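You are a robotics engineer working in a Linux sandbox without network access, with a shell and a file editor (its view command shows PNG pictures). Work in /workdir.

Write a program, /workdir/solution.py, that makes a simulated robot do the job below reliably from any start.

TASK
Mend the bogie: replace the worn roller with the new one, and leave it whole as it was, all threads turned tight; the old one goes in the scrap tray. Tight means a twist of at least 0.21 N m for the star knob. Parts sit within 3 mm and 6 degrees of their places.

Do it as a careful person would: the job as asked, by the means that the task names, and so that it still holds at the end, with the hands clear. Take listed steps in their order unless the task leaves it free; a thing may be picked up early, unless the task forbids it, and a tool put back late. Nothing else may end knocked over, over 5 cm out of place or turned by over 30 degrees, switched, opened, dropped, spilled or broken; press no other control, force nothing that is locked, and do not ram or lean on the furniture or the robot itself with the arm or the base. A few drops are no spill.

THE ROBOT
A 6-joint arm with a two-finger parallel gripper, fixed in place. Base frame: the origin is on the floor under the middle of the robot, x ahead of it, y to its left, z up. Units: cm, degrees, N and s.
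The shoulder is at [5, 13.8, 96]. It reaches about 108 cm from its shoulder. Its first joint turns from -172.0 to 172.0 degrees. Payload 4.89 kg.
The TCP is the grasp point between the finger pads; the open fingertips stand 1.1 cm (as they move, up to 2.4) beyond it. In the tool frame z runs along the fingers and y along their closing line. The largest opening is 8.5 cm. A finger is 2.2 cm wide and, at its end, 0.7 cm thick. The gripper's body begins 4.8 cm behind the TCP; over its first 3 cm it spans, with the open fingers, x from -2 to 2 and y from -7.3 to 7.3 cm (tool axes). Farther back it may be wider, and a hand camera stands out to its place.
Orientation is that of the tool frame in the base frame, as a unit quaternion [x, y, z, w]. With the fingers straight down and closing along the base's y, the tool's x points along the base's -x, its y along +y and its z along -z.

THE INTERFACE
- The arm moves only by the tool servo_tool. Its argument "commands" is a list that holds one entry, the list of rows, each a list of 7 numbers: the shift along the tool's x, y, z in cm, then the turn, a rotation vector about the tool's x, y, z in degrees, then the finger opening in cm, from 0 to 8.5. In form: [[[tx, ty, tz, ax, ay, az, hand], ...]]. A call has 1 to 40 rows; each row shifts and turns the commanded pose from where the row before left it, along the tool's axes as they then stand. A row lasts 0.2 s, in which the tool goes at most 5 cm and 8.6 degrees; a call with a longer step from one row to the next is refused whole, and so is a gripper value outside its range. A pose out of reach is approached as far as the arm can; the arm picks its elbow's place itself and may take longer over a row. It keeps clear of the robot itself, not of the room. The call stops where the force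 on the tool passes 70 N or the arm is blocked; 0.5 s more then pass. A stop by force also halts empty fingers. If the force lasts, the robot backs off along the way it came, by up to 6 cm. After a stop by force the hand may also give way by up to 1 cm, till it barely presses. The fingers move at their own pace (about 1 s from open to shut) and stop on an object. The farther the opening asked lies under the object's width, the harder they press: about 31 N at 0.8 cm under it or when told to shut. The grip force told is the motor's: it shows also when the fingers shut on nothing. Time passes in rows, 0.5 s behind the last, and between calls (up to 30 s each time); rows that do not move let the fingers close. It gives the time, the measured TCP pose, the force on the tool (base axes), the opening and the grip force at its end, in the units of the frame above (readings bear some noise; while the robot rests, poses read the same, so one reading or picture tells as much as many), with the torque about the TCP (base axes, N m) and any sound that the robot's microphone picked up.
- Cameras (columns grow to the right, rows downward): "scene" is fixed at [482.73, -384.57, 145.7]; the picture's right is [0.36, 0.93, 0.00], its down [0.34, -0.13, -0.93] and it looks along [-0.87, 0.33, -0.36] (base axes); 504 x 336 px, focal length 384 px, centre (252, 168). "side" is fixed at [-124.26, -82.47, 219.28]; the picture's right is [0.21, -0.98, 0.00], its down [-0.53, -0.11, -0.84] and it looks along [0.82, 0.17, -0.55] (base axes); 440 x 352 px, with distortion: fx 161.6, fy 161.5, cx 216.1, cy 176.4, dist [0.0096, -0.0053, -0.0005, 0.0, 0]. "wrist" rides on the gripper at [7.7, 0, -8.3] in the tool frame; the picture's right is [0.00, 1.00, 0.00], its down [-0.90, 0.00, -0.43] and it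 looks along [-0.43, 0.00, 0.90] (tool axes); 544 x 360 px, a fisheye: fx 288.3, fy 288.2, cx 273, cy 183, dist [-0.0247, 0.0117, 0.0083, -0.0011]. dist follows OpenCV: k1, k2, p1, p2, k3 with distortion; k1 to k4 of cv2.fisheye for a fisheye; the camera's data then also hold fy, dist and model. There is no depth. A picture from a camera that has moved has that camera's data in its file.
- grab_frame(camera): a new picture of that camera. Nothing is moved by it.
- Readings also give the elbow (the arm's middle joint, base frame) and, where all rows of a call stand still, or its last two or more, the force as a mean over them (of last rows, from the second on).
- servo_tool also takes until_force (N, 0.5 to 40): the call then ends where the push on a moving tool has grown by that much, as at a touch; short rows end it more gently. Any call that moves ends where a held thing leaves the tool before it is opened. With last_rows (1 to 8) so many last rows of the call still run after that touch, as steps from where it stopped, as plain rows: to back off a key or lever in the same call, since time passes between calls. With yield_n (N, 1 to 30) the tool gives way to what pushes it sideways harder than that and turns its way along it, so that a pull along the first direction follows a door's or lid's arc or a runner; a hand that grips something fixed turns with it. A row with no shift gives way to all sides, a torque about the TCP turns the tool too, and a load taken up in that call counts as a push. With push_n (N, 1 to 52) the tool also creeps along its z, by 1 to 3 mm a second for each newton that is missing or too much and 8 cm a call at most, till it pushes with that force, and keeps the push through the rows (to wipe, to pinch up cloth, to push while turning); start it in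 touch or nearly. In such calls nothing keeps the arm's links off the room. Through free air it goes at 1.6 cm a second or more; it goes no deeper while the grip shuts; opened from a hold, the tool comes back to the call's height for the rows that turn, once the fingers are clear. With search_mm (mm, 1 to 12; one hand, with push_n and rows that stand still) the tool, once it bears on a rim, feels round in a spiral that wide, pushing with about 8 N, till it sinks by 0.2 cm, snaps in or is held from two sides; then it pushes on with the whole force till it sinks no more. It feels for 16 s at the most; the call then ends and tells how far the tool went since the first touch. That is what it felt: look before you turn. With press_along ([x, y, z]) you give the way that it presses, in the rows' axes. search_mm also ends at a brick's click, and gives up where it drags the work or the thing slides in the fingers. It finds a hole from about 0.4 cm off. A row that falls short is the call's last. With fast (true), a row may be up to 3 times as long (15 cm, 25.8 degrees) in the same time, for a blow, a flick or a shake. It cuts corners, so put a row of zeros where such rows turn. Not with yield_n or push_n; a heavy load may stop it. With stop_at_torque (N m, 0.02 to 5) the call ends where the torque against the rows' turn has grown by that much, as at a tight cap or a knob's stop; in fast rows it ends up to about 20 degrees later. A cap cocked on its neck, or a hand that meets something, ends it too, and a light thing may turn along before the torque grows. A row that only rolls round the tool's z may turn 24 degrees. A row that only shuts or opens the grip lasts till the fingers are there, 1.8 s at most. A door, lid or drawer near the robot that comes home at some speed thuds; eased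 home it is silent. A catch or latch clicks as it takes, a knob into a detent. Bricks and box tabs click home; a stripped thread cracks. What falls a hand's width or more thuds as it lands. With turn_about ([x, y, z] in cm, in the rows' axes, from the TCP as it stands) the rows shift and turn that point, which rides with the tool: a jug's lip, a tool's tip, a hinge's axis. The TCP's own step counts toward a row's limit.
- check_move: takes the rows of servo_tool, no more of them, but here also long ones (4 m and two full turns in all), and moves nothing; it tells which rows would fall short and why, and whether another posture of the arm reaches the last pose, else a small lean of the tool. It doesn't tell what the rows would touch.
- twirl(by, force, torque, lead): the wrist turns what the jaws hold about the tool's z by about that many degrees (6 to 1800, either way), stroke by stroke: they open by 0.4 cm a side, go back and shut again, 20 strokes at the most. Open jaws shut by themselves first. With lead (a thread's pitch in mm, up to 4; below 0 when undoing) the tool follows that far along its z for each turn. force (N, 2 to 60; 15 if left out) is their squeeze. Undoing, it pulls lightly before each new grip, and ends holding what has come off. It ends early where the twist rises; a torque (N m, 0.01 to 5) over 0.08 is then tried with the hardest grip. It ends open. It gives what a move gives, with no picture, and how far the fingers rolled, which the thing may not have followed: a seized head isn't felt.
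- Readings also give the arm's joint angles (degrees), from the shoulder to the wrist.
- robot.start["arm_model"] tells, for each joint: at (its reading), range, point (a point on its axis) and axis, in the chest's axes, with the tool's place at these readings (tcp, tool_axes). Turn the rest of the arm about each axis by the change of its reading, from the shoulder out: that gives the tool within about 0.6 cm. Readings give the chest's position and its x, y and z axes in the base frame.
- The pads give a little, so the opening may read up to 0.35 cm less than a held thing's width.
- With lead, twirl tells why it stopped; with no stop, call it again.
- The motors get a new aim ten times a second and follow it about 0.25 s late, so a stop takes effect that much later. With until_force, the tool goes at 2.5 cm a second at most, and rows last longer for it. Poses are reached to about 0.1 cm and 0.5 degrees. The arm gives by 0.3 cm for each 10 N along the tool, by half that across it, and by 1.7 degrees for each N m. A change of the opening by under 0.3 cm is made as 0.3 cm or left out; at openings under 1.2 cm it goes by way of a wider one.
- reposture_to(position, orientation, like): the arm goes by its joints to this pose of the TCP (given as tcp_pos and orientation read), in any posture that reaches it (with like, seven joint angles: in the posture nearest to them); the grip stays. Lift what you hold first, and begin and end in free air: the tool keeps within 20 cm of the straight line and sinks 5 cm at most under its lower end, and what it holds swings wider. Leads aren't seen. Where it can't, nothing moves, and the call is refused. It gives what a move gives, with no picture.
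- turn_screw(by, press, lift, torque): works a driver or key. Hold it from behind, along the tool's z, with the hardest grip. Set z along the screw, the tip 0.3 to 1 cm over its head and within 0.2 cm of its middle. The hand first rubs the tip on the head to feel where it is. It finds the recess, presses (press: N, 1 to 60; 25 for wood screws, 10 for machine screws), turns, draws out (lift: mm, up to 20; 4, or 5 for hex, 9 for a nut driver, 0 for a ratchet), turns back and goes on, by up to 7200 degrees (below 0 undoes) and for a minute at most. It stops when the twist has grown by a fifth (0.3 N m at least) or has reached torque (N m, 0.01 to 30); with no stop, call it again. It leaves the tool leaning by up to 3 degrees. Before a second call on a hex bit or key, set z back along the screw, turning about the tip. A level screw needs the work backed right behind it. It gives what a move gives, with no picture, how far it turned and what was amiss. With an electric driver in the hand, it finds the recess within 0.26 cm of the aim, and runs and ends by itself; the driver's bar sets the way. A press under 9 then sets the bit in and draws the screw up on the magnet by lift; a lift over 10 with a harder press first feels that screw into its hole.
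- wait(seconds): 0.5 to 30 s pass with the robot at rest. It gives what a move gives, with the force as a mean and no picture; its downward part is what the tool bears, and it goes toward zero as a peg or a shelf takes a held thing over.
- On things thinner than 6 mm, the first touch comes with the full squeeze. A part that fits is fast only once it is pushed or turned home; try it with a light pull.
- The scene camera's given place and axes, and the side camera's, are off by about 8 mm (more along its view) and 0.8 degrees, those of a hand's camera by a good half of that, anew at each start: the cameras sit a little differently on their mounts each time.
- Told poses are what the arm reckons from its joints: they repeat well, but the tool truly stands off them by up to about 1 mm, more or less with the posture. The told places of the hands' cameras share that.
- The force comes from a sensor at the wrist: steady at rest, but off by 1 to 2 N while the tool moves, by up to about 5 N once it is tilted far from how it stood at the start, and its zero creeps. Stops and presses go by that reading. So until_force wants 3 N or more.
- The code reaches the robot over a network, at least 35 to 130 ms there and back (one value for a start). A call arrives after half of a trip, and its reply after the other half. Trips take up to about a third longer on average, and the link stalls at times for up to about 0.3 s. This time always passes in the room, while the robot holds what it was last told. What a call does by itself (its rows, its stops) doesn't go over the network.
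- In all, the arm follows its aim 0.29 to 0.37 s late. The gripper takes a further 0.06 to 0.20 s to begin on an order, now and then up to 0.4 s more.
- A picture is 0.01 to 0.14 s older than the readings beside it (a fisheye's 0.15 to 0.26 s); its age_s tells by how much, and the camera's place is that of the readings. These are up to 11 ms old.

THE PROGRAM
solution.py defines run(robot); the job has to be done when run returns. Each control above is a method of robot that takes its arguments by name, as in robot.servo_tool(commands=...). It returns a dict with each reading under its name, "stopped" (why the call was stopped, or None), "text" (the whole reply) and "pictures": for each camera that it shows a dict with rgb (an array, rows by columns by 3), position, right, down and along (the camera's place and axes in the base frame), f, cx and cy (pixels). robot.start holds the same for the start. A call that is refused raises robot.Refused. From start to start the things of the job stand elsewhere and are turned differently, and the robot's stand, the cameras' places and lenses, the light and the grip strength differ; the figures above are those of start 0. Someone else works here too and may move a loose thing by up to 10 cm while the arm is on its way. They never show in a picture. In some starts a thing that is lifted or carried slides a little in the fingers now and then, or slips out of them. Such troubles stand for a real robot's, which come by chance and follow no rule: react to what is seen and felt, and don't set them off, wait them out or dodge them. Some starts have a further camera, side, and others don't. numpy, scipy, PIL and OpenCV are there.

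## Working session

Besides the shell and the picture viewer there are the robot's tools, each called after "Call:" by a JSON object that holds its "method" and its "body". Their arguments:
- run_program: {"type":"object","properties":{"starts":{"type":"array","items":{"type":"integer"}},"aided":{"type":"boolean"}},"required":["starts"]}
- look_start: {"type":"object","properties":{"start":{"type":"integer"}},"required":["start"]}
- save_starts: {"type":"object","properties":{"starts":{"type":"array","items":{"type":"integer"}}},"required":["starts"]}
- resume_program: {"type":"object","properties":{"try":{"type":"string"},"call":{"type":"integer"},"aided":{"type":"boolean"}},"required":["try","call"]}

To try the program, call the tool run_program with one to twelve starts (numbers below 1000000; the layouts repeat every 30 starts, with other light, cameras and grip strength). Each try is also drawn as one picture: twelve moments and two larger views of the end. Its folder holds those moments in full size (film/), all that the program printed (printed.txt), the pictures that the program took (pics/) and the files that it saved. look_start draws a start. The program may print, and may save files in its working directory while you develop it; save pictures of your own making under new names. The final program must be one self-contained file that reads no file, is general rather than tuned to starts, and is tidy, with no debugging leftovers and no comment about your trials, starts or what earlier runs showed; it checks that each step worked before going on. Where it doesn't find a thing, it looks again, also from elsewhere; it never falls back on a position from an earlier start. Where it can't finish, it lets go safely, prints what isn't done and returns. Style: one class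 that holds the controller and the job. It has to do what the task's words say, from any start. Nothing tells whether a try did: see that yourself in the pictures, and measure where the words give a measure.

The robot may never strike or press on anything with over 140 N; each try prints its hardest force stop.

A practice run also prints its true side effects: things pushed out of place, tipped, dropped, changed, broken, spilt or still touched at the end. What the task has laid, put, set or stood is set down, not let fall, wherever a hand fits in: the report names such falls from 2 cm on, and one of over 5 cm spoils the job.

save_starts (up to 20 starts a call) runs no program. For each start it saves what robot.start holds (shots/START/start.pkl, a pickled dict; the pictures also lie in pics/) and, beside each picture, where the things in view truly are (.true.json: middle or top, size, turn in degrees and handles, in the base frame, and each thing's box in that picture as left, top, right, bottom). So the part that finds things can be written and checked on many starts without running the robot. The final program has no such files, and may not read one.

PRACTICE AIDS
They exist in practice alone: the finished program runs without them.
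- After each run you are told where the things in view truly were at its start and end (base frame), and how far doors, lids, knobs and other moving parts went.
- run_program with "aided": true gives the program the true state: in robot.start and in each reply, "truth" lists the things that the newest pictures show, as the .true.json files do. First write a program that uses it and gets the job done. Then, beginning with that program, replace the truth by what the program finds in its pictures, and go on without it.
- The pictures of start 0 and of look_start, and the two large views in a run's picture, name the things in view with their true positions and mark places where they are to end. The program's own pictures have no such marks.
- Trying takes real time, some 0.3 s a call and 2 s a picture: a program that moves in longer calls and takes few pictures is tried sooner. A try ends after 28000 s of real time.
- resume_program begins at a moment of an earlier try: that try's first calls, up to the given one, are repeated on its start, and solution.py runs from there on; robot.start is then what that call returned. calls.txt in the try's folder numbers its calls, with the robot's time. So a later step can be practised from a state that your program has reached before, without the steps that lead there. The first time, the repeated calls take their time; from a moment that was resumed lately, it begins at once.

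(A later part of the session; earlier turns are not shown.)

```bash
cd /workdir; sed -n 420,830p main.py
```

```text
        """Brings the hand to a height over a place, by a way that clears the bogie, ready for a picture."""
        if not self.held:
            self.rise()
        place = np.array([*place[:2], self.bench + height])
        level = self.bench + CARRY + (self.hold["offset"][2] if self.held else 2.5)
        self.go(place, usable_yaw(yaw, place), opening=opening, still=2, level=level)

    # ---- Seeing ----

    def kind(self, name):
        return KINDS[self.things[name]["kind"]]

    def pose(self, name):
        thing = self.things[name]
        return (self.seat(name), spin(self.things["base"]["yaw"])) if thing["mounted"] else (thing["place"], spin(thing["yaw"]))

    def look(self):
        view = dict(self.robot.grab_frame(camera="wrist")["pictures"]["wrist"])
        view["rgb"] = balance(view["rgb"])
        view["hand"] = [self.tcp + self.rot.apply(piece) for piece in hand_solids(self.state["finger_gap"])]
        view["load"] = [solid(self.kind(self.held), *self.held_pose())] if self.held else []
        return view

    def hidden(self, view, solids=()):
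        return shadow(view, [*view["hand"], *view["load"], *solids], self.mount)

    def shades_at(self, view, points):
        """The shades seen at points, and which of the points are in view."""
        uv = project(view, points, self.mount)
        seen = visible(self.hidden(view), uv)
        return {name: shade & seen for name, shade in shades(sample(view["rgb"], uv)).items()}, seen

    def spot(self, view, name, near, half):
        """Finds the best likeness of a thing standing on the bench. Gives score, place and yaw."""
        kind = self.kind(name)
        length, width = kind["core"]
        step = 0.4 if half > 40 or width > 3 else 0.25 if length else 0.1
        points = level_grid(np.array([*near[:2], self.bench + kind["height"]]), half + length, step)
        shade, seen = self.shades_at(view, points)
        prior = -0.001 * np.linalg.norm((points - near)[..., :2], axis=-1) * (half <= 40)
        prior[np.linalg.norm((points - ARM_AXIS)[..., :2], axis=-1) > REACH] = -1
        for other, thing in self.things.items():
            if other not in (name, "tray") and self.on_bench(other) and (other == "base" or not length):
                prior[box_distance(points, thing["place"], thing["yaw"], self.kind(other)["core"]) < 1] = -1
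        stencil = level_grid(np.zeros(3), np.hypot(length, width) + max(band[2] for band in kind["bands"]), step)
        best = (0.0, near, 0.0)
        for yaw in range(0, 180, 10 if half > 40 else 5) if length else [0]:
            distance = box_distance(stencil, np.zeros(3), yaw, kind["core"])
            score = 1.0
            for colour, inner, outer in kind["bands"]:
                band = ((distance >= inner) & (distance <= outer)).astype(np.float32)
                alike, in_view = (cv2.filter2D(layer.astype(np.float32), -1, band / band.sum(),
                                               borderType=cv2.BORDER_CONSTANT) for layer in (shade[colour], seen))
                score = score * np.maximum(alike, 0) / (0.3 + 0.7 * in_view)
            score = score ** (1 / len(kind["bands"])) + prior
            at = np.unravel_index(np.argmax(score), score.shape)
            if score[at] > best[0]:
                best = (float(score[at]), points[at] - kind["height"] * UP, yaw)
        return best

    def sight(self, view, name, half=14):
        """Updates a thing's place on the bench from a view. True if it is seen there."""
        thing, kind = self.things[name], self.kind(name)
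        score, place, yaw = self.spot(view, name, thing["place"], half)
        if score < 0.72:
            return False
        yaw = thing["yaw"] + wrap(yaw - thing["yaw"], 180) if kind["core"][0] else thing["yaw"]
        if "edges" in kind:
            stack = [place + spin(yaw).apply(piece) for piece in STACK] if name == "base" else []
            place, rot, _, share = fit([(view, kind["edges"], self.hidden(view, stack))], place, spin(yaw),
                                       [1, 1, 0, 0, 0, 4 * bool(kind["core"][0])], self.mount)
            if share < 0.4:
                return False
            yaw += wrap(bearing(rot.apply([1, 0, 0])) - yaw)
        thing.update(place=place, yaw=yaw)
        return True

    def locate(self, name):
        """Finds a part from right above it. True if it lies flat on the bench about where it did."""
        thing, kind = self.things[name], self.kind(name)
        for turn in (0, 0, 50):
            expected = thing["place"]
            self.travel(expected, self.grasp(name, *self.flat_pose(name))[0] + turn, opening=kind["width"] + 1.7)
            if self.sight(self.look(), name) and np.linalg.norm(thing["place"] - expected) < 2:
                return True
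        return False

    def sights_round(self, name, centre, height):
        """Looks at a place from three sides. Gives the sights that outline_score takes."""
        sights = []
        for turn in (-100, 0, 100) if self.yaw < rest_yaw(centre) else (100, 0, -100):
            yaw = bearing(centre) + turn
            self.travel(centre - 0.35 * height * heading(yaw), yaw, height, 8.5)
            view = self.look()
            self.map_mat(view)
            sights.append((view, shades(view["rgb"])[self.kind(name)["rim"]].astype(np.float32), self.hidden(view)))
        return sights

    def blobs(self, name, sights, centre):
        """The likeliest resting places that show a part's shade from all sides and hold nothing known."""
        kind, step = self.kind(name), 0.5
        alike_things = [solid(self.kind(other), *self.pose(other)) for other in self.things
                        if other != name and self.kind(other).get("rim") == kind["rim"]]
        columns = level_grid(np.array([*centre[:2], self.bench]), 45, step)
        points = np.vstack([columns + z * UP for z in np.arange(0.4, 10, step)])
        alike = count = 0
        for view, shade, _ in sights:
            uv = project(view, points, self.mount)
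            seen = visible(self.hidden(view, alike_things), uv)
            alike, count = alike + seen * sample(shade, uv), count + seen
        hull = (alike / np.maximum(count, 2.2)) ** 3
        shown = points[hull > 0]
        room, height = self.room(shown, name, *POSTS), shown[:, 2] - self.bench
        hull[hull > 0] *= ((room > 0.3) & (np.minimum(room, height) < kind["width"] / 2 + 0.8)
                           & (self.mat_room(shown, filled=True) > np.minimum(1.5 * height, 5))
                           & (np.linalg.norm((shown - ARM_AXIS)[:, :2], axis=1) < REACH))
        hull = ndimage.gaussian_filter(hull.reshape(-1, *columns.shape[:2]), kind["width"] / step / 3, mode="constant").ravel()
        points, blobs = points.reshape(-1, 3), []
        for _ in range(4):
            blobs.append(points[np.argmax(hull)])
            hull[np.linalg.norm(points - blobs[-1], axis=1) < 1.5 * kind["width"]] = 0
        return [*blobs, self.seat(name) + kind["height"] / 2 * UP]

    def best_pose(self, name, sights, guess):
        """Fits a part's outline near a guess by a narrowing random search. Gives score, middle and turn."""
        kind, rng = self.kind(name), np.random.default_rng(0)
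        size = kind["core"][0] + kind["radius"]
        middles, rots = guess + rng.normal(0, 0.3 * size, (3000, 3)), Rot.random(3000, rng)
        for spread in np.geomspace(0.4, 0.04, 9) * np.sqrt(size):
            scores = outline_score(sights, kind, middles, rots, self.mount, np.clip(1.5 * spread, 0.25, 0.5))
            scores[self.room(middles, name, *POSTS) < 0.2] = -1
            best = np.argsort(-scores)[:30]
            found = scores[best].mean(), middles[best].mean(axis=0), rots[best[0]]
            parents = np.repeat(best, 25)
            middles = middles[parents] + rng.normal(0, spread / 2, (len(parents), 3))
            rots = Rot.from_rotvec(rng.normal(0, spread / size, (len(parents), 3))) * rots[parents]
        return found

    def search(self, name):
        """Looks for a part wherever and however it lies. Gives its middle and its turn, or None."""
        last = self.things[name]["place"]
        stations = [(last, 18), (last, 34)] + [(62 * heading(turn), 34) for turn in (45, 75, 105)]
        for centre, height in stations:
            sights = self.sights_round(name, centre, height)
            score, middle, rot = max((self.best_pose(name, sights, guess) for guess in self.blobs(name, sights, centre)),
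                                     key=lambda found: found[0])
            if score > 0.3 and (height > 18 or np.linalg.norm((middle - centre)[:2]) > 5):
                score, middle, rot = self.best_pose(name, self.sights_round(name, middle, 18), middle)
            if score > 0.5:
                return middle, rot
        return None

    def track_base(self, view):
        """Refits the base, which stands loose. True if it is about where it was."""
        base = self.things["base"]
        place, rot = base["place"], spin(base["yaw"])
        hidden = self.hidden(view, [place + rot.apply(piece) for piece in STACK])
        place, rot, _, share = fit([(view, KINDS["base"]["edges"], hidden)], place, rot,
                                   [1, 1, 0, 0, 0, 3], self.mount, span=8)
        if share < 0.6:
            return False
        base.update(place=place, yaw=base["yaw"] + wrap(bearing(rot.apply([1, 0, 0])) - base["yaw"]))
        return True

    def work_yaw(self, name):
        """The hand's yaw over a part's seat: along the bogie, with the camera over one of its ends."""
        return usable_yaw(self.things["base"]["yaw"] + 180 * (self.things[name]["end"] > 0), self.seat(name))

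    def hover(self, name, height, opening=None):
        """Brings the hand over a part's seat, refits the base and gives the view from there."""
        for _ in range(4):
            seat, yaw = self.seat(name), self.work_yaw(name)
            if np.linalg.norm((seat - self.tcp)[:2]) > 1 or abs(yaw - self.yaw) > 20:
                self.travel(seat, yaw, height, opening)
            else:
                self.go(np.array([*seat[:2], self.bench + height]), yaw, opening=opening, still=2)
            view = self.look()
            if not self.track_base(view):
                self.find("base")
            elif np.linalg.norm(self.seat(name) - seat) < 0.6:
                return view
        raise RuntimeError("the bogie can't be made out")

    def find(self, name):
        """Finds the bogie or the tray again from high above. Gives the view that shows it."""
        centre = self.things[name]["place"]
        outward = bearing(centre)
        for turn, height in ((0, 16 if self.held else 27), (60, 27), (-60, 27), (0, 36)):
            self.travel(centre - 4 * heading(outward), outward + turn, height)
            view = self.look()
            if self.sight(view, name, 20):
                return view
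        raise RuntimeError(f"the {name} is nowhere to be seen")

    def seat(self, name):
        base = self.things["base"]
        return base["place"] + self.things[name]["post"] * POST_X * heading(base["yaw"]) + self.kind(name)["seat"] * UP

    # ---- Getting to know the bench ----

    def survey(self):
        """Looks round from above until the bogie, the new roller and the tray are found."""
        wanted = {"base": "base", "tray": "tray", "new roller": "roller"}
        self.things = {name: dict(kind=kind, place=None, yaw=0.0, mounted=False) for name, kind in wanted.items()}
        best = dict.fromkeys(wanted, (0.0, None, 0.0))
        self.mat = False
        self.go(np.array([*self.tcp[:2], max(self.tcp[2], self.bench + 34)]), opening=8.5)
        first = (38, 64, 90) if bearing(self.tcp) < 64 else (90, 64, 38)
        stations = [(54, turn) for turn in first] + [(68, turn) for turn in (105, 80, 55, 30)]
        stations += [(42, turn) for turn in (10, 40, 70, 100, 130)]
        for count, (radius, turn) in enumerate(stations, 1):
            self.travel(radius * heading(turn), turn, 36)
            view = self.look()
            self.map_mat(view)
            for name in wanted:
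                best[name] = max(best[name], self.spot(view, name, (radius + 12) * heading(turn), 45),
                                 key=lambda find: find[0])
            if count >= len(first) and min(find[0] for find in best.values()) > 0.78:
                break
        for name, (score, place, yaw) in best.items():
            if score < 0.65:
                raise RuntimeError(f"the {name} is nowhere to be seen")
            self.things[name].update(place=place, yaw=yaw)
            kind = self.kind(name)
            self.mat |= box_distance(MAP, place, yaw, kind["core"]) < kind["radius"] + 3

    def map_mat(self, view):
        self.mat |= ndimage.median_filter(self.shades_at(view, MAP + self.bench * UP)[0]["mat"], 3)

    def on_bench(self, name):
        return name != self.held and self.things[name]["place"] is not None and not self.things[name]["mounted"]

    def mat_room(self, points, filled=False):
        """Distance from points to where the mat ends or something unknown stands on it."""
        mat = ndimage.binary_fill_holes(self.mat) if filled else self.mat
        cell = (np.moveaxis(points[..., 1::-1], -1, 0) + MAP_HALF) / MAP_STEP
        return MAP_STEP * ndimage.map_coordinates(ndimage.distance_transform_edt(mat), cell, order=1)

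    def room(self, points, *ignore):
        """Signed distance from points to the nearest known thing."""
        room = np.inf
        for name in self.things:
            if name not in (self.held, *ignore):
                kind, (place, rot) = self.kind(name), self.pose(name)
                across = box_distance(points, place, bearing(rot.apply([1, 0, 0])), kind["core"]) - kind["radius"]
                beyond = np.abs(points[..., 2] - place[2] - kind["height"] / 2) - kind["height"] / 2
                room = np.minimum(room, np.maximum(np.abs(across) - 0.3 if name == "tray" else across, beyond))
        return room

    def clearance(self, points):
        """Distance over the bench from points to what a part had better not be set down by."""
        room = self.mat_room(points)
        for name, thing in self.things.items():
            if self.on_bench(name):
                kind = self.kind(name)
                distance = box_distance(points, thing["place"], thing["yaw"], kind["core"]) - kind["radius"]
                room = np.minimum(room, distance + (0 if name in ("base", "tray") else 3.5))
        return room

    def free_place(self, yaw=0.0, half_length=0.0):
        """A roomy place near the bogie for something of that half length."""
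        base = self.things["base"]["place"]
        points = level_grid(base, 45, 1.0)
        room = np.min([self.clearance(points + side * half_length * heading(yaw)) for side in (-1, 0, 1)], axis=0)
        radius = np.linalg.norm(points[..., :2], axis=-1)
        cost = (np.linalg.norm(points - base, axis=-1) + 8 * np.maximum(10 - room, 0)
                + 3 * np.maximum(np.abs(radius - 64) - 17, 0))
        at = np.unravel_index(np.argmin(cost), cost.shape)
        if room[at] < 6:
            raise RuntimeError("there is no room on the bench")
        return points[at]

    def over_free_place(self, yaw, half_length=0.0):
        """Brings the hand over a free place and sees that it is bare."""
        for _ in range(5):
            place = self.free_place(yaw, half_length)
            self.travel(place - 3 * heading(yaw), yaw)
            points = level_grid(place, half_length + 4, 0.25)
            shade, _ = self.shades_at(self.look(), points)
            taken = ndimage.binary_opening(shade["thing"], iterations=2)
            taken &= box_distance(points, place, yaw, (half_length, 0)) < 4
            if not taken.any():
                return place
            cells = np.round((points[taken][:, 1::-1] + MAP_HALF) / MAP_STEP).astype(int)
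            self.mat[tuple(cells.T)] = False
        raise RuntimeError("there is no bare place on the bench")

    def touch_bench(self):
        place = self.over_free_place(self.yaw)
        tip = tip_length(2.4)
        self.go(place + (tip + 4) * UP, opening=2.4)
        if not self.feel(self.bench + tip - 4, 0.3):
            raise RuntimeError("the bench is not where it seemed to be")
        self.go(self.tcp + 0.5 * UP)
        self.feel(self.tcp[2] - 1.5, 0.1, 4)
        self.bench = self.tcp[2] - tip
        for thing in self.things.values():
            thing["place"][2] = self.bench

    def calibrate(self):
        """Fits the camera's mount and the bogie's pose to views from four sides; finds the worn end."""
        base = self.things["base"]
        for _ in range(3):
            views = []
            turns = [(135, 24), (45, 18), (-45, 18), (-135, 24)]
            for turn, height in turns if self.yaw > rest_yaw(base["place"]) else turns[::-1]:
                yaw = rest_yaw(base["place"]) + turn
                aside = heading(yaw + 90)
                self.travel(base["place"] - 5 * np.sign(aside @ base["place"]) * aside, yaw, height, 8.5)
                views.append(self.look())
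                if len(views) == 1 and not self.sight(views[0], "base", 12):
                    break
            else:
                place, rot, mount = base["place"], spin(base["yaw"]), np.zeros(6)
                for span in (12, 3):
                    stack = [place + rot.apply(piece) for piece in STACK]
                    sights = [(view, KNOB_DISCS, shadow(view, view["hand"], mount)) for view in views]
                    sights += [(view, KINDS["base"]["edges"], shadow(view, view["hand"] + stack, mount))
                               for view in views]
                    place, rot, mount, share = fit(sights, place, rot, [2, 2, 0, 0, 0, 5], mount,
                                                   [0.5, 0.5, 0.5, 0.01, 0.01, 0.01], span)
                if share > 0.92:
                    self.mount = mount
                    base.update(place=place, yaw=bearing(rot.apply([1, 0, 0])))
                    return self.find_worn_end(views)
            self.find("base")
        raise RuntimeError("the bogie can't be measured")

    def find_worn_end(self, views):
        """Turns the base's yaw so that it points to the roller that isn't orange."""
        base = self.things["base"]
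        orange = []
        for side in (1, -1):
            tread = base["place"] + side * POST_X * heading(base["yaw"]) + ring(2.5, 5, 60)[None, :, :3]
            orange.append(np.mean([self.shades_at(view, tread)[0]["orange"].mean() for view in views]))
        if max(orange) < 0.1 or min(orange) > 0.5 * max(orange):
            raise RuntimeError("the worn roller can't be told from the good one")
        if orange[0] > orange[1]:
            base["yaw"] += 180
        near_end = 1 if abs(wrap(base["yaw"] - rest_yaw(base["place"]))) > 90 else -1
        parts = [("first knob", "knob", -1), ("second knob", "knob", 1), ("plate", "plate", 0),
                 ("other spacer", "spacer", -1), ("spacer", "spacer", 1),
                 ("good roller", "roller", -1), ("worn roller", "worn", 1)]
        for name, kind, post in parts + [(name, "post", post) for name, post in POSTS.items()]:
            self.things[name] = dict(kind=kind, place=None, yaw=0.0, post=post, end=post or near_end,
                                     mounted=True, astray=False, raised=0.0)
        self.things["new roller"].update(post=1, end=1, astray=False)

    # ---- Holding ----

    def held_pose(self):
        return self.tcp + self.rot.apply(self.hold["offset"]), self.rot * self.hold["turn"]

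    def fit_held(self, view, offset, turn):
        """Fits the held part, starting from a pose in the tool frame.

        Gives its top and its turn in that frame, and the share of its edges that fit."""
        kind = self.kind(self.held)
        sights = [(view, kind["edges"], shadow(view, view["hand"], self.mount))]
        place, rot = self.tcp + self.rot.apply(offset), self.rot * turn
        for _ in range(2):
            place, rot, _, share = fit(sights, place, rot, [1, 0.3, 1, 1, 10, 2 * bool(kind["core"][0])],
                                       self.mount, span=3)
        return self.rot.inv().apply(place + rot.apply(kind["height"] * UP) - self.tcp), self.rot.inv() * rot, share

    def note_hold(self, name, bottom):
        """Measures how a part lies in the fingers while it still rests level at a known height."""
        kind = self.kind(name)
        view = self.look()
        place, rot = np.array([*self.tcp[:2], bottom]), spin(self.yaw)
        place, rot, _, _ = fit([(view, kind["edges"], shadow(view, view["hand"], self.mount))], place, rot,
                               [0.5, 0.3, 0, 0, 0, 2 * bool(kind["core"][0])], self.mount, span=8)
        self.held = name
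        offset, turn = self.rot.inv().apply(place - self.tcp), self.rot.inv() * rot
        seen_top, seen_turn, _ = self.fit_held(view, offset, turn)
        self.hold = dict(offset=offset, turn=turn, taken_offset=offset, taken_turn=turn,
                         seen_top=seen_top, seen_turn=seen_turn)

    def check_hold(self, view):
        """Follows a part that has slid in the fingers. True if it still lies well enough to be fitted."""
        hold, kind = self.hold, self.kind(self.held)
        fits = [self.fit_held(view, hold["taken_offset"] + [0, 0, slide], hold["taken_turn"])
                for slide in (0, 0.3, -0.3, 0.6)]
        top, turn, share = max(fits, key=lambda found: found[2] - 0.2 * np.linalg.norm(found[0] - hold["seen_top"]))
        if share < 0.4:
            return False
        slide, tilt = top - hold["seen_top"], (turn * hold["seen_turn"].inv()).as_rotvec(degrees=True)
        ray = top - self.rot.inv().apply(view["position"] - self.tcp)
        ray /= np.linalg.norm(ray)
        if abs(np.cross(ray, slide)[1]) < 0.05 and abs(ray @ slide) < 0.4:
            slide -= ray * (ray @ slide)    # depth is the least certain, and a true slide shows across it
        hold.update(offset=hold["taken_offset"] + slide, turn=spin(tilt[2]) * hold["taken_turn"])
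        return np.linalg.norm(tilt[:2]) < kind["tilt"] and slide[2] < 0.6 * (kind["height"] - kind["grip"])

    def part_with(self):
        """Notes that the held part has left the fingers: onto its post if it was over it, else hereabouts."""
        name, (place, rot) = self.held, self.held_pose()
        self.things[name].update(place=np.array([*place[:2], self.bench]), yaw=bearing(rot.apply([1, 0, 0])),
                                 mounted=np.linalg.norm((place - self.seat(name))[:2]) < 0.5, astray=False)
        self.held = None

    def release(self):
        opening = self.kind(self.held)["width"] + 1.6
        self.part_with()
        self.grip(opening)

    def reach_for(self, name, place, yaw, width=None):
        """Lowers the open fingers round a part. True unless they met something on the way."""
        kind = self.kind(name)
        width = width or kind["width"]
        z = place[2] + kind["grip"] + tip_length(width)
```

```bash
cd /workdir; sed -n 830,1300p main.py
```

```text
        z = place[2] + kind["grip"] + tip_length(width)
        if np.linalg.norm((place - self.tcp)[:2]) > 0.5 or abs(yaw - self.yaw) > 0.5 or self.opening != width + 1.7:
            self.go(np.array([*place[:2], self.tcp[2]]), usable_yaw(yaw, place), opening=width + 1.7)
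        return not self.feel(z, 0.5, over=place) or self.tcp[2] < z + 0.25

    def expect_grip(self, name):
        if self.state["gripper_force"] < 5 or not -0.4 < self.state["finger_gap"] - self.kind(name)["width"] < 0.25:
            raise RuntimeError("the fingers did not close on it")

    def close_on(self, name, bottom):
        self.grip(self.kind(name)["width"] - 1.1)
        self.expect_grip(name)
        self.note_hold(name, bottom)

    def flat_pose(self, name):
        thing = self.things[name]
        return thing["place"] + self.kind(name)["height"] / 2 * UP, spin(thing["yaw"])

    def grasp(self, name, middle, rot):
        """The hand's yaw that suits a loose part best. Also gives the part's width and the hand's room there."""
        kind = self.kind(name)
        yaws = rest_yaw(middle) + np.arange(-160, 161, 2.0)
        widths = extent(kind, rot, np.array([heading(yaw + 90) for yaw in yaws]))
        skew = widths - ndimage.minimum_filter1d(widths, 21)
        hands = np.array([middle + (kind["grip"] - kind["height"] / 2 + tip_length(width) + 0.35) * UP
                          + fingers_down(yaw).apply(hand_points(width + 1.7)) for yaw, width in zip(yaws, widths)])
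        room = self.room(hands, name).min(axis=1)
        merit = (3 * np.minimum(room, 2) + 0.4 * np.minimum(self.mat_room(hands), 4).mean(axis=1)
                 - 5 * skew - 20 * np.maximum(widths - kind["width"] - 0.3, 0) - 2 * (widths < 0.8 * kind["width"])
                 - 0.002 * np.abs(wrap(yaws - self.things[name]["yaw"]) if kind["core"][0] else yaws - self.yaw))
        best = np.argmax(merit)
        return yaws[best], widths[best], room[best]

    def reach_for_loose(self, name, middle, rot):
        """Lowers the open fingers round a loose part; one that is hemmed in is dragged clear. Gives its width."""
        kind = self.kind(name)
        yaw, width, room = self.grasp(name, middle, rot)
        if self.reach_for(name, middle - kind["height"] / 2 * UP, yaw, width):
            return width
        if room < 0.6:
            self.drag(name, middle - (extent(kind, rot, UP) / 2 - 0.3) * UP)
        raise RuntimeError("the fingers met something on the way down")

    def drag(self, name, foot):
        """Draws a part away from its neighbours with the fingertips on its top."""
        ways = np.arange(0, 360, 15)
        way = ways[np.argmax(self.room(foot + 3 * np.array([heading(way) for way in ways]), name))]
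        self.travel(foot + 0.5 * heading(way), way + 180, opening=1.5)
        if self.feel(foot[2] + tip_length(1.5), 0.5):
            self.servo([np.zeros(6)] * 3 + [[*self.rot.inv().apply(0.3 * heading(way)), 0, 0, 0]] * 10, push_n=7)

    def lower(self, place, yaw):
        """Carries the held part to a place and lowers it until it rests there."""
        low = place[2] + self.hold["offset"][2]
        self.travel(place, yaw, low + 3.6 - self.bench)
        self.feel(low + 1.2, 0.5) or self.feel(low - 1.2, 0.15, 4)
        if self.tcp[2] > low + 1.4:
            raise RuntimeError("something is in the way")

    def park(self, name):
        """Takes a part, unless it is in the hand, and sets it down at a bare place."""
        half_length, yaw = self.kind(name)["core"][0], self.work_yaw(name)
        place = self.over_free_place(yaw, half_length)
        if not self.held:
            self.take(name)
        self.lower(place, yaw if half_length else rest_yaw(place) + np.clip(self.yaw - rest_yaw(self.tcp), -140, 140))
        self.release()

    # ---- Recovering a part that has fallen ----

    def turning_place(self):
        """A bare place and a yaw at which the hand can lean far to both sides."""
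        yaw = rest_yaw(self.things["base"]["place"]) + 90
        return self.over_free_place(yaw, 16) - 4 * heading(yaw), yaw

    def roll_over(self, name, place, yaw, quarters):
        """Sets the held round part down and rolls it over, a quarter turn at a time, between the fingers."""
        kind = self.kind(name)
        self.lower(place, yaw)

        def leaning(angle, height):
            lean = angle * heading(yaw + 90)
            return place + height * UP + Rot.from_rotvec(lean, degrees=True).apply(UP) * (tip_length(kind["width"]) - 0.05), lean

        self.part_with()
        for height in [kind["height"] / 2, kind["radius"]][-quarters:]:
            tcp, lean = leaning(-35, height)
            self.go(tcp + 0.5 * UP, lean=lean, opening=kind["width"] + 1)
            self.feel(tcp[2], 0.15, 4)
            self.grip(kind["width"] - 1.1)
            self.expect_grip(name)
            tcp, lean = leaning(55, kind["radius"] + 1.5)
            self.go(tcp, lean=lean, level=tcp[2] + 0.5)
            self.feel(leaning(55, 0.3)[0][2], 0.2, 4)
        self.grip(kind["width"] + 1.6)

    def rescue(self, name, middle, rot):
        """Takes a part as it lies and lays it down at a bare place, flat if the grasp allows."""
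        kind = self.kind(name)
        on_side = not kind["core"][0] and abs(rot.apply(UP)[2]) < 0.55
        place, yaw = self.turning_place() if on_side else (self.over_free_place(self.yaw, kind["core"][0]), self.yaw)
        self.travel(middle, self.grasp(name, middle, rot)[0])
        width = self.reach_for_loose(name, middle, rot)
        self.grip(max(width - 1.6, 0.3))
        if self.state["gripper_force"] < 5:
            raise RuntimeError("the fingers did not close on it")
        self.held = name
        self.hold = dict(offset=UP * (self.tcp[2] - middle[2] + extent(kind, rot, UP) / 2),
                         turn=self.rot.inv() * spin(self.yaw))
        self.draw_off()
        if on_side and self.state["finger_gap"] > 0.8 * kind["width"]:
            self.roll_over(name, place, yaw, 1)
        else:
            self.lower(place, yaw)
            self.release()

    def retrieve(self, name):
        """Finds a part that has gone astray. It ends either on its post or located flat on the bench."""
        thing, kind = self.things[name], self.kind(name)
        for _ in range(4):
            found = self.search(name)
            if found is None:
                thing["mounted"] = True     # only its post can hide it
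                return
            middle, rot = found
            bottom = middle - kind["height"] / 2 * UP
            off_seat, level = bottom - self.seat(name), abs(rot.apply(UP)[2]) > 0.87
            thing.update(place=np.array([*middle[:2], self.bench]), raised=np.clip(off_seat[2], 0, THREAD),
                         yaw=thing["yaw"] + wrap(bearing(rot.apply([1, 0, 0])) - thing["yaw"], 180),
                         mounted=level and np.linalg.norm(off_seat[:2]) < 0.6
                         and abs(off_seat[2]) < 0.5 + THREAD * (thing["kind"] == "knob"))
            if thing["mounted"] or level and bottom[2] < self.bench + 0.35 and self.locate(name):
                return
            self.rescue(name, middle, rot)
        raise RuntimeError("it can't be laid flat")

    # ---- Taking apart ----

    def draw_off(self):
        """Draws the held part up until it is clear of its post."""
        thing = self.things[self.held]
        thing["mounted"] = self.feel(self.bench + STUD_TOP + 0.9 + self.hold["offset"][2], 0.5, 9)
        if thing["mounted"]:
            raise RuntimeError("it sticks on its post")

    def lift_off(self, name):
        """Takes a loose part off its post."""
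        self.hover(name, 13, self.kind(name)["width"] + 1.7)
        seat = self.seat(name)
        if not self.reach_for(name, seat, self.work_yaw(name)):
            raise RuntimeError("the fingers met something on the way down")
        self.close_on(name, seat[2])
        self.draw_off()

    def threaded(self):
        """Pulls lightly at the knob in the fingers. True if its thread holds it."""
        return self.feel(self.tcp[2] + 0.5, 0.1, 5)

    def unscrew(self, name):
        """Undoes a knob stroke by stroke, and ends holding it."""
        thing, kind = self.things[name], self.kind(name)
        depth = kind["grip"] + tip_length(kind["width"])
        self.hover(name, 14, kind["width"] + 1.7)
        seat = self.seat(name)
        start_yaw = rest_yaw(seat) - WRIST_END
        if not self.reach_for(name, seat + thing["raised"] * UP, start_yaw):
            raise RuntimeError("the fingers met something on the way down")
        for _ in range(12):
            self.twist(-2 * WRIST_END, 24, kind["width"] - 1)
            self.expect_grip(name)
            thing["raised"] = min(thing["raised"] + STROKE, THREAD)
            if thing["raised"] > 0.6 * THREAD and not self.threaded():
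                thing["mounted"] = False
                return self.note_hold(name, self.tcp[2] - depth)
            self.go(seat + (thing["raised"] + depth) * UP, start_yaw, opening=kind["width"] + 1)
        raise RuntimeError("it does not come off")

    def scrap(self, name):
        """Sets the worn roller down in the tray, and sees that it lies there."""
        tray = self.things["tray"]
        self.take(name)
        self.find("tray")
        along, across = heading(tray["yaw"]), heading(tray["yaw"] + 90)
        place = tray["place"] + 0.4 * UP
        if reaching_lean(place + TRAVEL * UP).any():
            place -= 1.2 * along * np.sign(along @ place) + 1.2 * across * np.sign(across @ place)
        rest = rest_yaw(place)
        self.lower(place, rest + wrap(tray["yaw"] + 90 - rest, 180))
        self.release()
        self.sight(self.find("tray"), name)
        if box_distance(self.things[name]["place"], tray["place"], tray["yaw"], KINDS["tray"]["core"]) > -1:
            raise RuntimeError("it does not lie in the tray")

    # ---- Putting together ----

    def line_up(self, name):
        """Brings the held part over its post, just clear of the stud. Gives the TCP's place with it seated."""
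        if not self.check_hold(self.hover(name, STUD_TOP + 0.9 + self.hold["offset"][2])):
            raise RuntimeError("it has shifted in the fingers")
        yaw = self.yaw
        if self.things[name]["kind"] == "knob":
            yaw = rest_yaw(self.tcp) + WRIST_END
        elif self.things[name]["kind"] == "plate":
            yaw += wrap(self.things["base"]["yaw"] - bearing(self.held_pose()[1].apply([1, 0, 0])), 180)
        if abs(yaw - self.yaw) > 0.5:
            self.go(self.tcp, yaw)
        return self.seat(name) - self.rot.apply(self.hold["offset"])

    def seated(self, name):
        """Sees whether the held part is at its seat."""
        return self.track_base(self.look()) and np.linalg.norm(self.held_pose()[0] - self.seat(name)) < 0.35

    def put_on(self, name):
        """Takes a part and slides it down its post to its seat."""
        self.take(name)
        for _ in range(3):
            home = self.line_up(name)
            self.feel(home[2] - 0.5, 0.2, 6, over=home)
            if self.tcp[2] > home[2] + 0.2:
                self.feel(home[2] - 0.5, 0.15, 14)
            for _ in range(2):
                if self.tcp[2] > home[2] + 0.6:
                    self.servo([np.zeros(6)] * 2, push_n=10, search_mm=3)
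            if self.seated(name):
                return self.release()
            self.draw_off()
        raise RuntimeError("it does not go onto its post")

    def start_thread(self, name):
        """Sets the held knob on its stud and turns it till the thread holds it."""
        for attempt in range(4):
            home = self.line_up(name)
            if not self.feel(home[2] + THREAD - 0.5, 0.12, 4, over=home):
                self.draw_off()
                self.roll_over(name, *self.turning_place(), 2)
                raise RuntimeError("it was upside down")
            if attempt > 1:
                self.servo([np.zeros(6)] * 2, push_n=5, search_mm=2)
            self.twist(2 * WRIST_END, 8.5, push_n=3, stop_at_torque=0.15,
                       turn_about=[*map(float, self.hold["offset"][:2]), 0.0])
            if self.threaded():
                return
            self.draw_off()
        raise RuntimeError("its thread does not take")

    def screw_on(self, name):
        """Takes a knob, starts it on its thread, runs it home stroke by stroke and tightens it."""
        thing, kind = self.things[name], self.kind(name)
        self.take(name)
        self.start_thread(name)
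        self.held = None
        thing.update(mounted=True, raised=THREAD - STROKE)
        seat = self.seat(name)
        centre, start_yaw = seat + (kind["grip"] + tip_length(kind["width"])) * UP, rest_yaw(seat) + WRIST_END
        for _ in range(12):
            self.go(centre + thing["raised"] * UP, start_yaw, opening=kind["width"] + 1)
            step = 24 if thing["raised"] > STROKE + 0.15 else 10
            stopped = self.twist(2 * WRIST_END, step, kind["width"] - 1, stop_at_torque=0.12)
            self.expect_grip(name)
            thing["raised"] = max(thing["raised"] - LEAD * (start_yaw - self.yaw) / 360, 0)
            if stopped and thing["raised"] < 0.35 and self.tighten(name, centre):
                return
        raise RuntimeError("it does not run home")

    def tighten(self, name, centre):
        """Turns a knob on in small steps, reading the twist at rest. True if it has become tight."""
        width = self.kind(name)["width"]
        self.go(centre, max(self.yaw, rest_yaw(centre) - 60), opening=width + 1, still=2)
        zero = self.state["torque"][2]
        twist = 0.0
        for _ in range(10):
            self.servo([[0, 0, 0, 0, 0, 5 if twist < 0.18 else 2.5], np.zeros(6)], width - 1.5)
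            twist = max(twist, self.state["torque"][2] - zero)
            if twist >= TWIST_AIM:
                break
        self.grip(width + 1.6)
        print(f"{name}: turned with {twist:.2f} N m")
        return twist >= TWIST_LEAST

    # ---- The job ----

    def take(self, name):
        thing = self.things[name]
        if thing["astray"] or not (thing["mounted"] or self.locate(name)):
            self.retrieve(name)
        thing["astray"] = thing["place"] is not None    # until it is next laid down, should this fail
        if not thing["mounted"]:
            self.reach_for_loose(name, *self.flat_pose(name))
            self.close_on(name, self.bench)
        elif thing["kind"] == "knob":
            self.unscrew(name)
        else:
            self.lift_off(name)

    def let_go(self):
        """Leaves the hand empty and clear of the bench, with a held part set down."""
        if self.held and self.things[self.held]["mounted"]:
            self.feel(self.seat(self.held)[2] + self.hold["offset"][2], 0.3, 6)
            self.release()
        elif self.held:
            self.park(self.held)
        self.grip(max(self.opening, min(self.state["finger_gap"] + 1.5, 8.5)))
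        self.rise()

    def attempt(self, action, name):
        """Does one step with a part; after a mishap the part is found and taken anew. True if it is done."""
        for count in range(8):
            try:
                if count:
                    self.let_go()
                action(name)
                return True
            except RuntimeError as trouble:
                print(f"{name}: {trouble}")
        return False

    def prepare(self):
        """Gets to know the bench and the bogie. True if that is done."""
        for _ in range(3):
            try:
                self.survey()
                self.touch_bench()
                self.calibrate()
                return True
            except RuntimeError as trouble:
                print(f"Looking round: {trouble}")
        return False

    def mend(self):
        steps = {"take off the first knob": ("first knob", self.park),
                 "take off the second knob": ("second knob", self.park),
                 "take off the plate": ("plate", self.park),
                 "take off the spacer": ("spacer", self.park),
                 "scrap the worn roller": ("worn roller", self.scrap),
                 "fit the new roller": ("new roller", self.put_on),
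                 "fit the spacer": ("spacer", self.put_on),
                 "fit the plate": ("plate", self.put_on),
                 "screw on the second knob": ("second knob", self.screw_on),
                 "screw on the first knob": ("first knob", self.screw_on)}
        undone = list(steps)
        try:
            for step, (name, action) in steps.items() if self.prepare() else ():
                if self.attempt(action, name):
                    undone.remove(step)
                    continue
                self.let_go()
                if name != "worn roller" or self.things[name]["place"] is None:
                    break
            self.rise()
            self.go(self.tcp + 10 * UP)
        except (RuntimeError, self.robot.Refused) as trouble:
            print(f"Stopped: {trouble}")
        print(f"Not done: {'; '.join(undone)}." if undone else "The bogie is mended.")


def run(robot):
    Mender(robot).mend()
```

```bash
cd /workdir; cat devtail.py; echo ------; cat dev/inject.py; echo ------; cat dev/t15.py; echo ------; cat dev/off.py; echo -----; cat dev/mk.py; echo ----; cat dev/exp_drag.py; ls runs | tail -30; nproc
```

```text
# ======== development wrapper ========
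import pickle as _pk, sys as _sys, time as _time, traceback as _tb
_LOG = open('log.txt', 'w')
def _log(*a):
    _LOG.write(' '.join(str(np.round(x, 3).tolist()) if isinstance(x, (np.ndarray, float, np.floating)) else str(x) for x in a) + '\n'); _LOG.flush()
def _where():
    f = _sys._getframe(2); n = []
    while f:
        if isinstance(f.f_locals.get('self'), Mender) and f.f_code.co_name not in ('servo', 'mend', 'attempt', 'take', 'wrapped'): n.append(f.f_code.co_name)
        f = f.f_back
    return '<'.join(n[:4])
class _Proxy:
    def __init__(s, r):
        s.r = r; s.start = r.start; s.Refused = r.Refused; s.n = 0; s.k = 0; s.m = None
    def __getattr__(s, name):
        fn = getattr(s.r, name)
        def call(**kw):
            o = fn(**kw); s.n += 1
            if name == 'grab_frame':
                m = s.m; s.k += 1
                _pk.dump(dict(pictures=o['pictures'], truth=o.get('truth'), reading={k: v for k, v in m.state.items() if k not in ('pictures', 'truth')},
                              me={k: v for k, v in m.__dict__.items() if k in ('opening', 'mount', 'bench', 'things', 'held', 'hold')}), open('v%03d.pkl' % s.k, 'wb'))
                _log(s.n, 'PIC v%03d' % s.k, _where())
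                if o.get('truth'):
                    _log('      truth', '; '.join('%s %s y%d t%d' % (t['name'], t['centre'], t['yaw'], t['tilt']) for t in o['truth'] if 'tilt' in t and t['name'] not in ('leaflet', 'oil can') and np.hypot(*(np.array(t['centre'][:2]) - m.tcp[:2])) < (7 if m.held or 'hover' in _where() else 16)))
            elif 'tcp_pos' in o:
                z = Rot.from_quat(o['orientation']).apply([0, 0, 1])
                _log(s.n, 't', o['time'], _where(), {k: v for k, v in kw.items() if k not in ('commands', 'fast')} or '', 'p', o['tcp_pos'], 'tilt', np.round(np.degrees(z[:2]), 1), 'j6', o['joint angles'][-1], 'F', o['contact_force'], 'Tz', o['torque'][2], 'gap', o['finger_gap'], 'gf', o['gripper_force'], (o['stopped'] or '')[:150], o.get('sound') or '')
                if 'search_mm' in kw: _log('     ', o['text'].split('chest axes')[-1][50:].replace('\n', ' | '))
            return o
        return call
_fit = fit
def fit(sights, place, rot, slack, mount, *a, **k):
    r = _fit(sights, place, rot, slack, mount, *a, **k)
    if _sys._getframe(1).f_code.co_name != 'fit_held': _log('      fit', _sys._getframe(1).f_code.co_name, 'at', r[0], 'moved', rot.inv().apply(r[0] - place), 'turn', np.round((rot.inv() * r[1]).as_rotvec(degrees=True), 2), 'share %.2f' % r[3])
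    return r
def _wrap(name, after):
    fn = getattr(Mender, name)
    def wrapped(self, *a, **k):
        r = fn(self, *a, **k); after(self, a, r); return r
    setattr(Mender, name, wrapped)
_wrap('spot', lambda s, a, r: _log('      spot', a[1], '%.2f' % r[0], r[1], r[2]))
_wrap('best_pose', lambda s, a, r: _log('      pose', a[0], 'guess', np.round(a[2], 1), '%.2f' % r[0], np.round(r[1], 2), 'tilt %.0f' % np.degrees(np.arccos(abs(r[2].apply(UP)[2])))))
_wrap('note_hold', lambda s, a, r: _log('      hold', s.hold['offset'], 'seen', s.hold['seen_top']))
_wrap('check_hold', lambda s, a, r: _log('      check_hold', r, s.hold['offset'], np.round((s.hold['turn'] * s.hold['taken_turn'].inv()).as_rotvec(degrees=True), 1)))
_wrap('fit_held', lambda s, a, r: _sys._getframe(2).f_code.co_name != 'note_hold' and _log('      held: slide', r[0] - s.hold['seen_top'], 'tilt', np.round((r[1] * s.hold['seen_turn'].inv()).as_rotvec(degrees=True), 1), 'share %.2f' % r[2]))
_wrap('seated', lambda s, a, r: _log('      seated', r, s.held_pose()[0] - s.seat(a[0])))
_wrap('calibrate', lambda s, a, r: (_log('      mount', s.mount, 'bench', s.bench, s.things['base']), _pk.dump(s.mat, open('mat.pkl', 'wb'))))
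_print = print
def print(*a):
    _print(*a); _log('PRINT', *a)
def run(robot):
    p = _Proxy(robot); m = Mender(p); p.m = m; t0 = _time.time()
    try:
        m.mend()
    except Exception:
        _log(_tb.format_exc()); _print(_tb.format_exc()[-600:])
    _print('sim', m.state['time'], 'real %.0f' % (_time.time() - t0))
------


# ======== development only: lets go of a carried part on purpose, to test the recovery ========
SALT, CHANCE, TRIES = 1, 0.8, 3
_TRUE = {'knob': 'star knob', 'spacer': 'bronze spacer', 'plate': 'bridge plate', 'roller': 'roller', 'worn': 'worn roller'}
class _Inject(_Proxy):
    def __init__(s, r):
        super().__init__(r)
        s.rng = np.random.default_rng([SALT, *np.abs(np.round(np.array(r.start['tcp_pos']))).astype(int)])
        s.episode = None; s.mode = None; s.lost = None; s.step = -1; s.first = s.rng.integers(0, 8); s.done = 0
    def grab_frame(s, **kw):
        o = _Proxy.__getattr__(s, 'grab_frame')(**kw)
        if s.lost and o.get('truth'):
            b = s.m.things['base']
            L = ['%s t%d y%d' % (np.round(spin(-b['yaw']).apply(np.array(t['centre']) - b['place']), 1).tolist(), t['tilt'], wrap(t['yaw'] - b['yaw'])) for t in o['truth'] if t['name'] == _TRUE[s.m.things[s.lost]['kind']]]
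            if L: _print('   lies', s.lost, *L); _log('LIES', s.lost, *L); s.lost = None
        return o
    def servo_tool(s, **kw):
        call = _Proxy.__getattr__(s, 'servo_tool'); m = s.m
        if not m.held or s.step < s.first or s.done >= 1: return call(**kw)
        if m.hold is not s.episode:
            s.episode = m.hold; s.mode = s.rng.choice(['near', 'hover', 'any'], p=[0.55, 0.25, 0.2]) if s.rng.random() < CHANCE else None
        rows = [list(r) for r in kw['commands'][0]]; where = _where(); k = None
        p, r, path = m.tcp, m.rot, []
        for row in rows:
            p = p + r.apply(row[:3]); r = r * Rot.from_rotvec(row[3:6], degrees=True); path.append(p)
        path = np.array(path); b = m.things['base']
        if 'travel' in where and np.linalg.norm((path[-1] - m.tcp)[:2]) > 8:
            if s.mode == 'any': k = s.rng.integers(1, len(rows) - 2)
            if s.mode == 'near' or s.mode == 'hover' and 'line_up' not in where:
                ok = [i for i in range(1, len(rows) - 2) if box_distance(path[i - 1], b['place'], b['yaw'], (10, 3.8)) < 4 and path[i - 1][2] > m.bench + 11]
                if ok: k = s.rng.choice(ok)
        elif s.mode == 'hover' and ('put_on' in where or 'start_thread' in where): k = 0
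        if k is None: return call(**kw)
        rows = (rows + [[0] * 7] * 2)[:k + 2] if k else [[0] * 7, [0] * 7]
        for row in rows[k:]: row[6] = m.kind(m.held)['width'] + 0.6
        call(commands=[rows], fast=True)
        o = dict(call(commands=[[[0] * 6 + [m.opening]]])); o['stopped'] = 'injected'
        s.lost = m.held; s.done += 1
        st = {a: v for a, v in m.__dict__.items() if a not in ('robot', 'state')}
        _pk.dump(st, open('state%03d.pkl' % s.n, 'wb'))
        _print('INJECT call', s.n, m.held, s.mode, 'at', np.round(spin(-b['yaw']).apply(np.array(o['tcp_pos']) - b['place']), 1)); _log('INJECT', m.held, s.mode)
        return o
_attempt = Mender.attempt
def attempt(self, action, name):
    self.robot.step += 1; self.robot.done = 0; count = [0]
    def limited(name):
        count[0] += 1
        if count[0] > TRIES: raise SystemExit
        action(name)
    return _attempt(self, limited, name)
Mender.attempt = attempt
def run(robot):
    p = _Inject(robot); m = Mender(p); p.m = m; t0 = _time.time()
    try:
        m.mend()
    except SystemExit:
        _print('gave up')
    except Exception:
        _log(_tb.format_exc()); _print(_tb.format_exc()[-600:])
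    _print('sim', m.state['time'], 'real %.0f' % (_time.time() - t0))
------
# general search on saved views: t15.py run name v1 v2 v3 [; ...]
from off import *
TRUE={'knob':'star knob','spacer':'bronze spacer','plate':'bridge plate','roller':'roller','worn':'worn roller'}
def load(run,name,vs):
    sights=[]; truth=[]
    for k in vs:
        m,v=at(f'/workdir/runs/{run}/v{k:03d}.pkl'); truth+=m.truth or []
        sights.append((v,shades(v['rgb'])[m.kind(name)['rim']].astype(np.float32),m.hidden(v)))
    m.mat=pickle.load(open(f'/workdir/runs/{run}/mat.pkl','rb'))
    for n in ('base','tray'): m.mat|=box_distance(MAP,m.things[n]['place'],m.things[n]['yaw'],m.kind(n)['core'])<3
    for v,_,_ in sights: m.map_mat(v)
    for n,k,p in [("other spacer","spacer",-1),("good roller","roller",-1),("first post","post",-1),("second post","post",1)]:
        m.things.setdefault(n,dict(kind=k,place=None,yaw=0.,post=p,mounted=True))
    return m,sights,[t for t in truth if t['name']==TRUE[m.things[name]['kind']]]
def test(run,name,vs):
    m,sights,truth=load(run,name,vs); t0=time.time()
    c=m.things[name]['place']; c=m.seat(name) if c is None else c
    out=[]
    for g in m.blobs(name,sights,c):
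        sc,mid,rot=m.best_pose(name,sights,g)
        t=min(truth,key=lambda t:np.linalg.norm(t['centre']-mid),default=dict(centre=[0,0,0],tilt=0,yaw=0))
        e=mid-t['centre']; tilt=np.degrees(np.arccos(abs(rot.apply(UP)[2])))
        out.append((sc,('%.2f e%s t%.0f/%d'%(sc,np.round(e,1).tolist(),tilt,t['tilt'])+(' y%.0f'%wrap(bearing(rot.apply([1,0,0]))-t['yaw'],180) if name=='plate' else '')) if np.linalg.norm(e)<2 else '%.2f X'%sc))
    print(run,name,vs[0],' | '.join(o[1] for o in sorted(out,reverse=True)),'%.0fs'%(time.time()-t0))
if __name__=='__main__':
    for a in [('018_start84','spacer',(23,24,25)),('018_start86','spacer',(26,27,28)),('018_start89','second knob',(17,18,19)),('018_start87','second knob',(17,18,19)),
              ('018_start87','worn roller',(52,53,54)),('018_start88','new roller',(32,33,34)),('018_start83','spacer',(23,24,25)),('018_start87','spacer',(39,40,41)),('018_start89','plate',(33,34,35)),('018_start68','spacer',(24,25,26)),('018_start82','worn roller',(25,26,27))]:
        try: test(*a)
        except Exception as e: print(a,repr(e)); import traceback; traceback.print_exc()
------
import sys,pickle,glob,os,time
sys.path.insert(0,'/workdir')
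from main import *
import main
np.set_printoptions(precision=3,suppress=True,linewidth=200)
class Fake:
    def __init__(s,o): s.o=o; s.start=o['reading']
    def grab_frame(s,camera): return s.o
def at(f,**kw):
    o=pickle.load(open(f,'rb')); m=Mender(Fake(o)); m.__dict__.update(o.get('me',{})); m.__dict__.update(kw); m.truth=o.get('truth'); return m,m.look()
def show(ims,cols,out='/workdir/pics/m.png'):
    ims=[np.clip(i,0,255).astype(np.uint8)[...,::-1] for i in ims]
    while len(ims)%cols: ims.append(np.zeros_like(ims[0]))
    cv2.imwrite(out,np.vstack([np.hstack(ims[i:i+cols]) for i in range(0,len(ims),cols)]))
-----
# mk.py <state pickle or -> <tail files...>: builds solution.py with a restored Mender state
import sys,zlib,base64
s=open('/workdir/main.py').read()+open('/workdir/devtail.py').read()
if sys.argv[1]!='-':
    b=base64.b64encode(zlib.compress(open(sys.argv[1],'rb').read())).decode()
    s+='\nimport zlib as _z, base64 as _b\n_STATE=_pk.loads(_z.decompress(_b.b64decode("%s")))\n'%b
for f in sys.argv[2:]: s+='\n'+open(f).read()
open('/workdir/solution.py','w').write(s)
----
def run(robot):
    p = _Proxy(robot); m = Mender(p); p.m = m; m.bench = 74.05
    def tell(tag):
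        m.look(); o = _pk.load(open('v%03d.pkl' % p.k, 'rb')); T = {t['name']: t for t in o['truth']}
        _print(tag, np.round(m.tcp, 2), m.state['finger_gap'], m.state['contact_force'], [(T[n]['centre'], T[n]['yaw'], T[n]['tilt']) for n in ('bridge plate', 'bogie base') if n in T]); return T
    m.opening = m.state['finger_gap']; m.rise(); T = tell('start')
    c = np.array(T['bridge plate']['centre']); b = np.array(T['bogie base']['centre']); away = heading(T['bogie base']['yaw'] + 90); away *= np.sign(away @ (c - b))
    m.travel(c, bearing(-away), opening=4.0)
    m.feel(74.5 + tip_length(4), 0.4); tell('touch')
    m.servo([np.zeros(6)] * 3 + [[*m.rot.inv().apply(0.4 * away), 0, 0, 0]] * 10, push_n=10); tell('dragged')
    m.rise(); tell('end')
014_start65
014_start66
015_start67
015_start68
015_start69
015_start70
015_start71
015_start73
015_start74
015_start75
015_start76
015_start77
015_start78
015_start79
016_start0
017_start0
018_start68
018_start75
018_start80
018_start81
018_start82
018_start83
018_start84
018_start85
018_start86
018_start87
018_start88
018_start89
019_start81
020_start67
2
```

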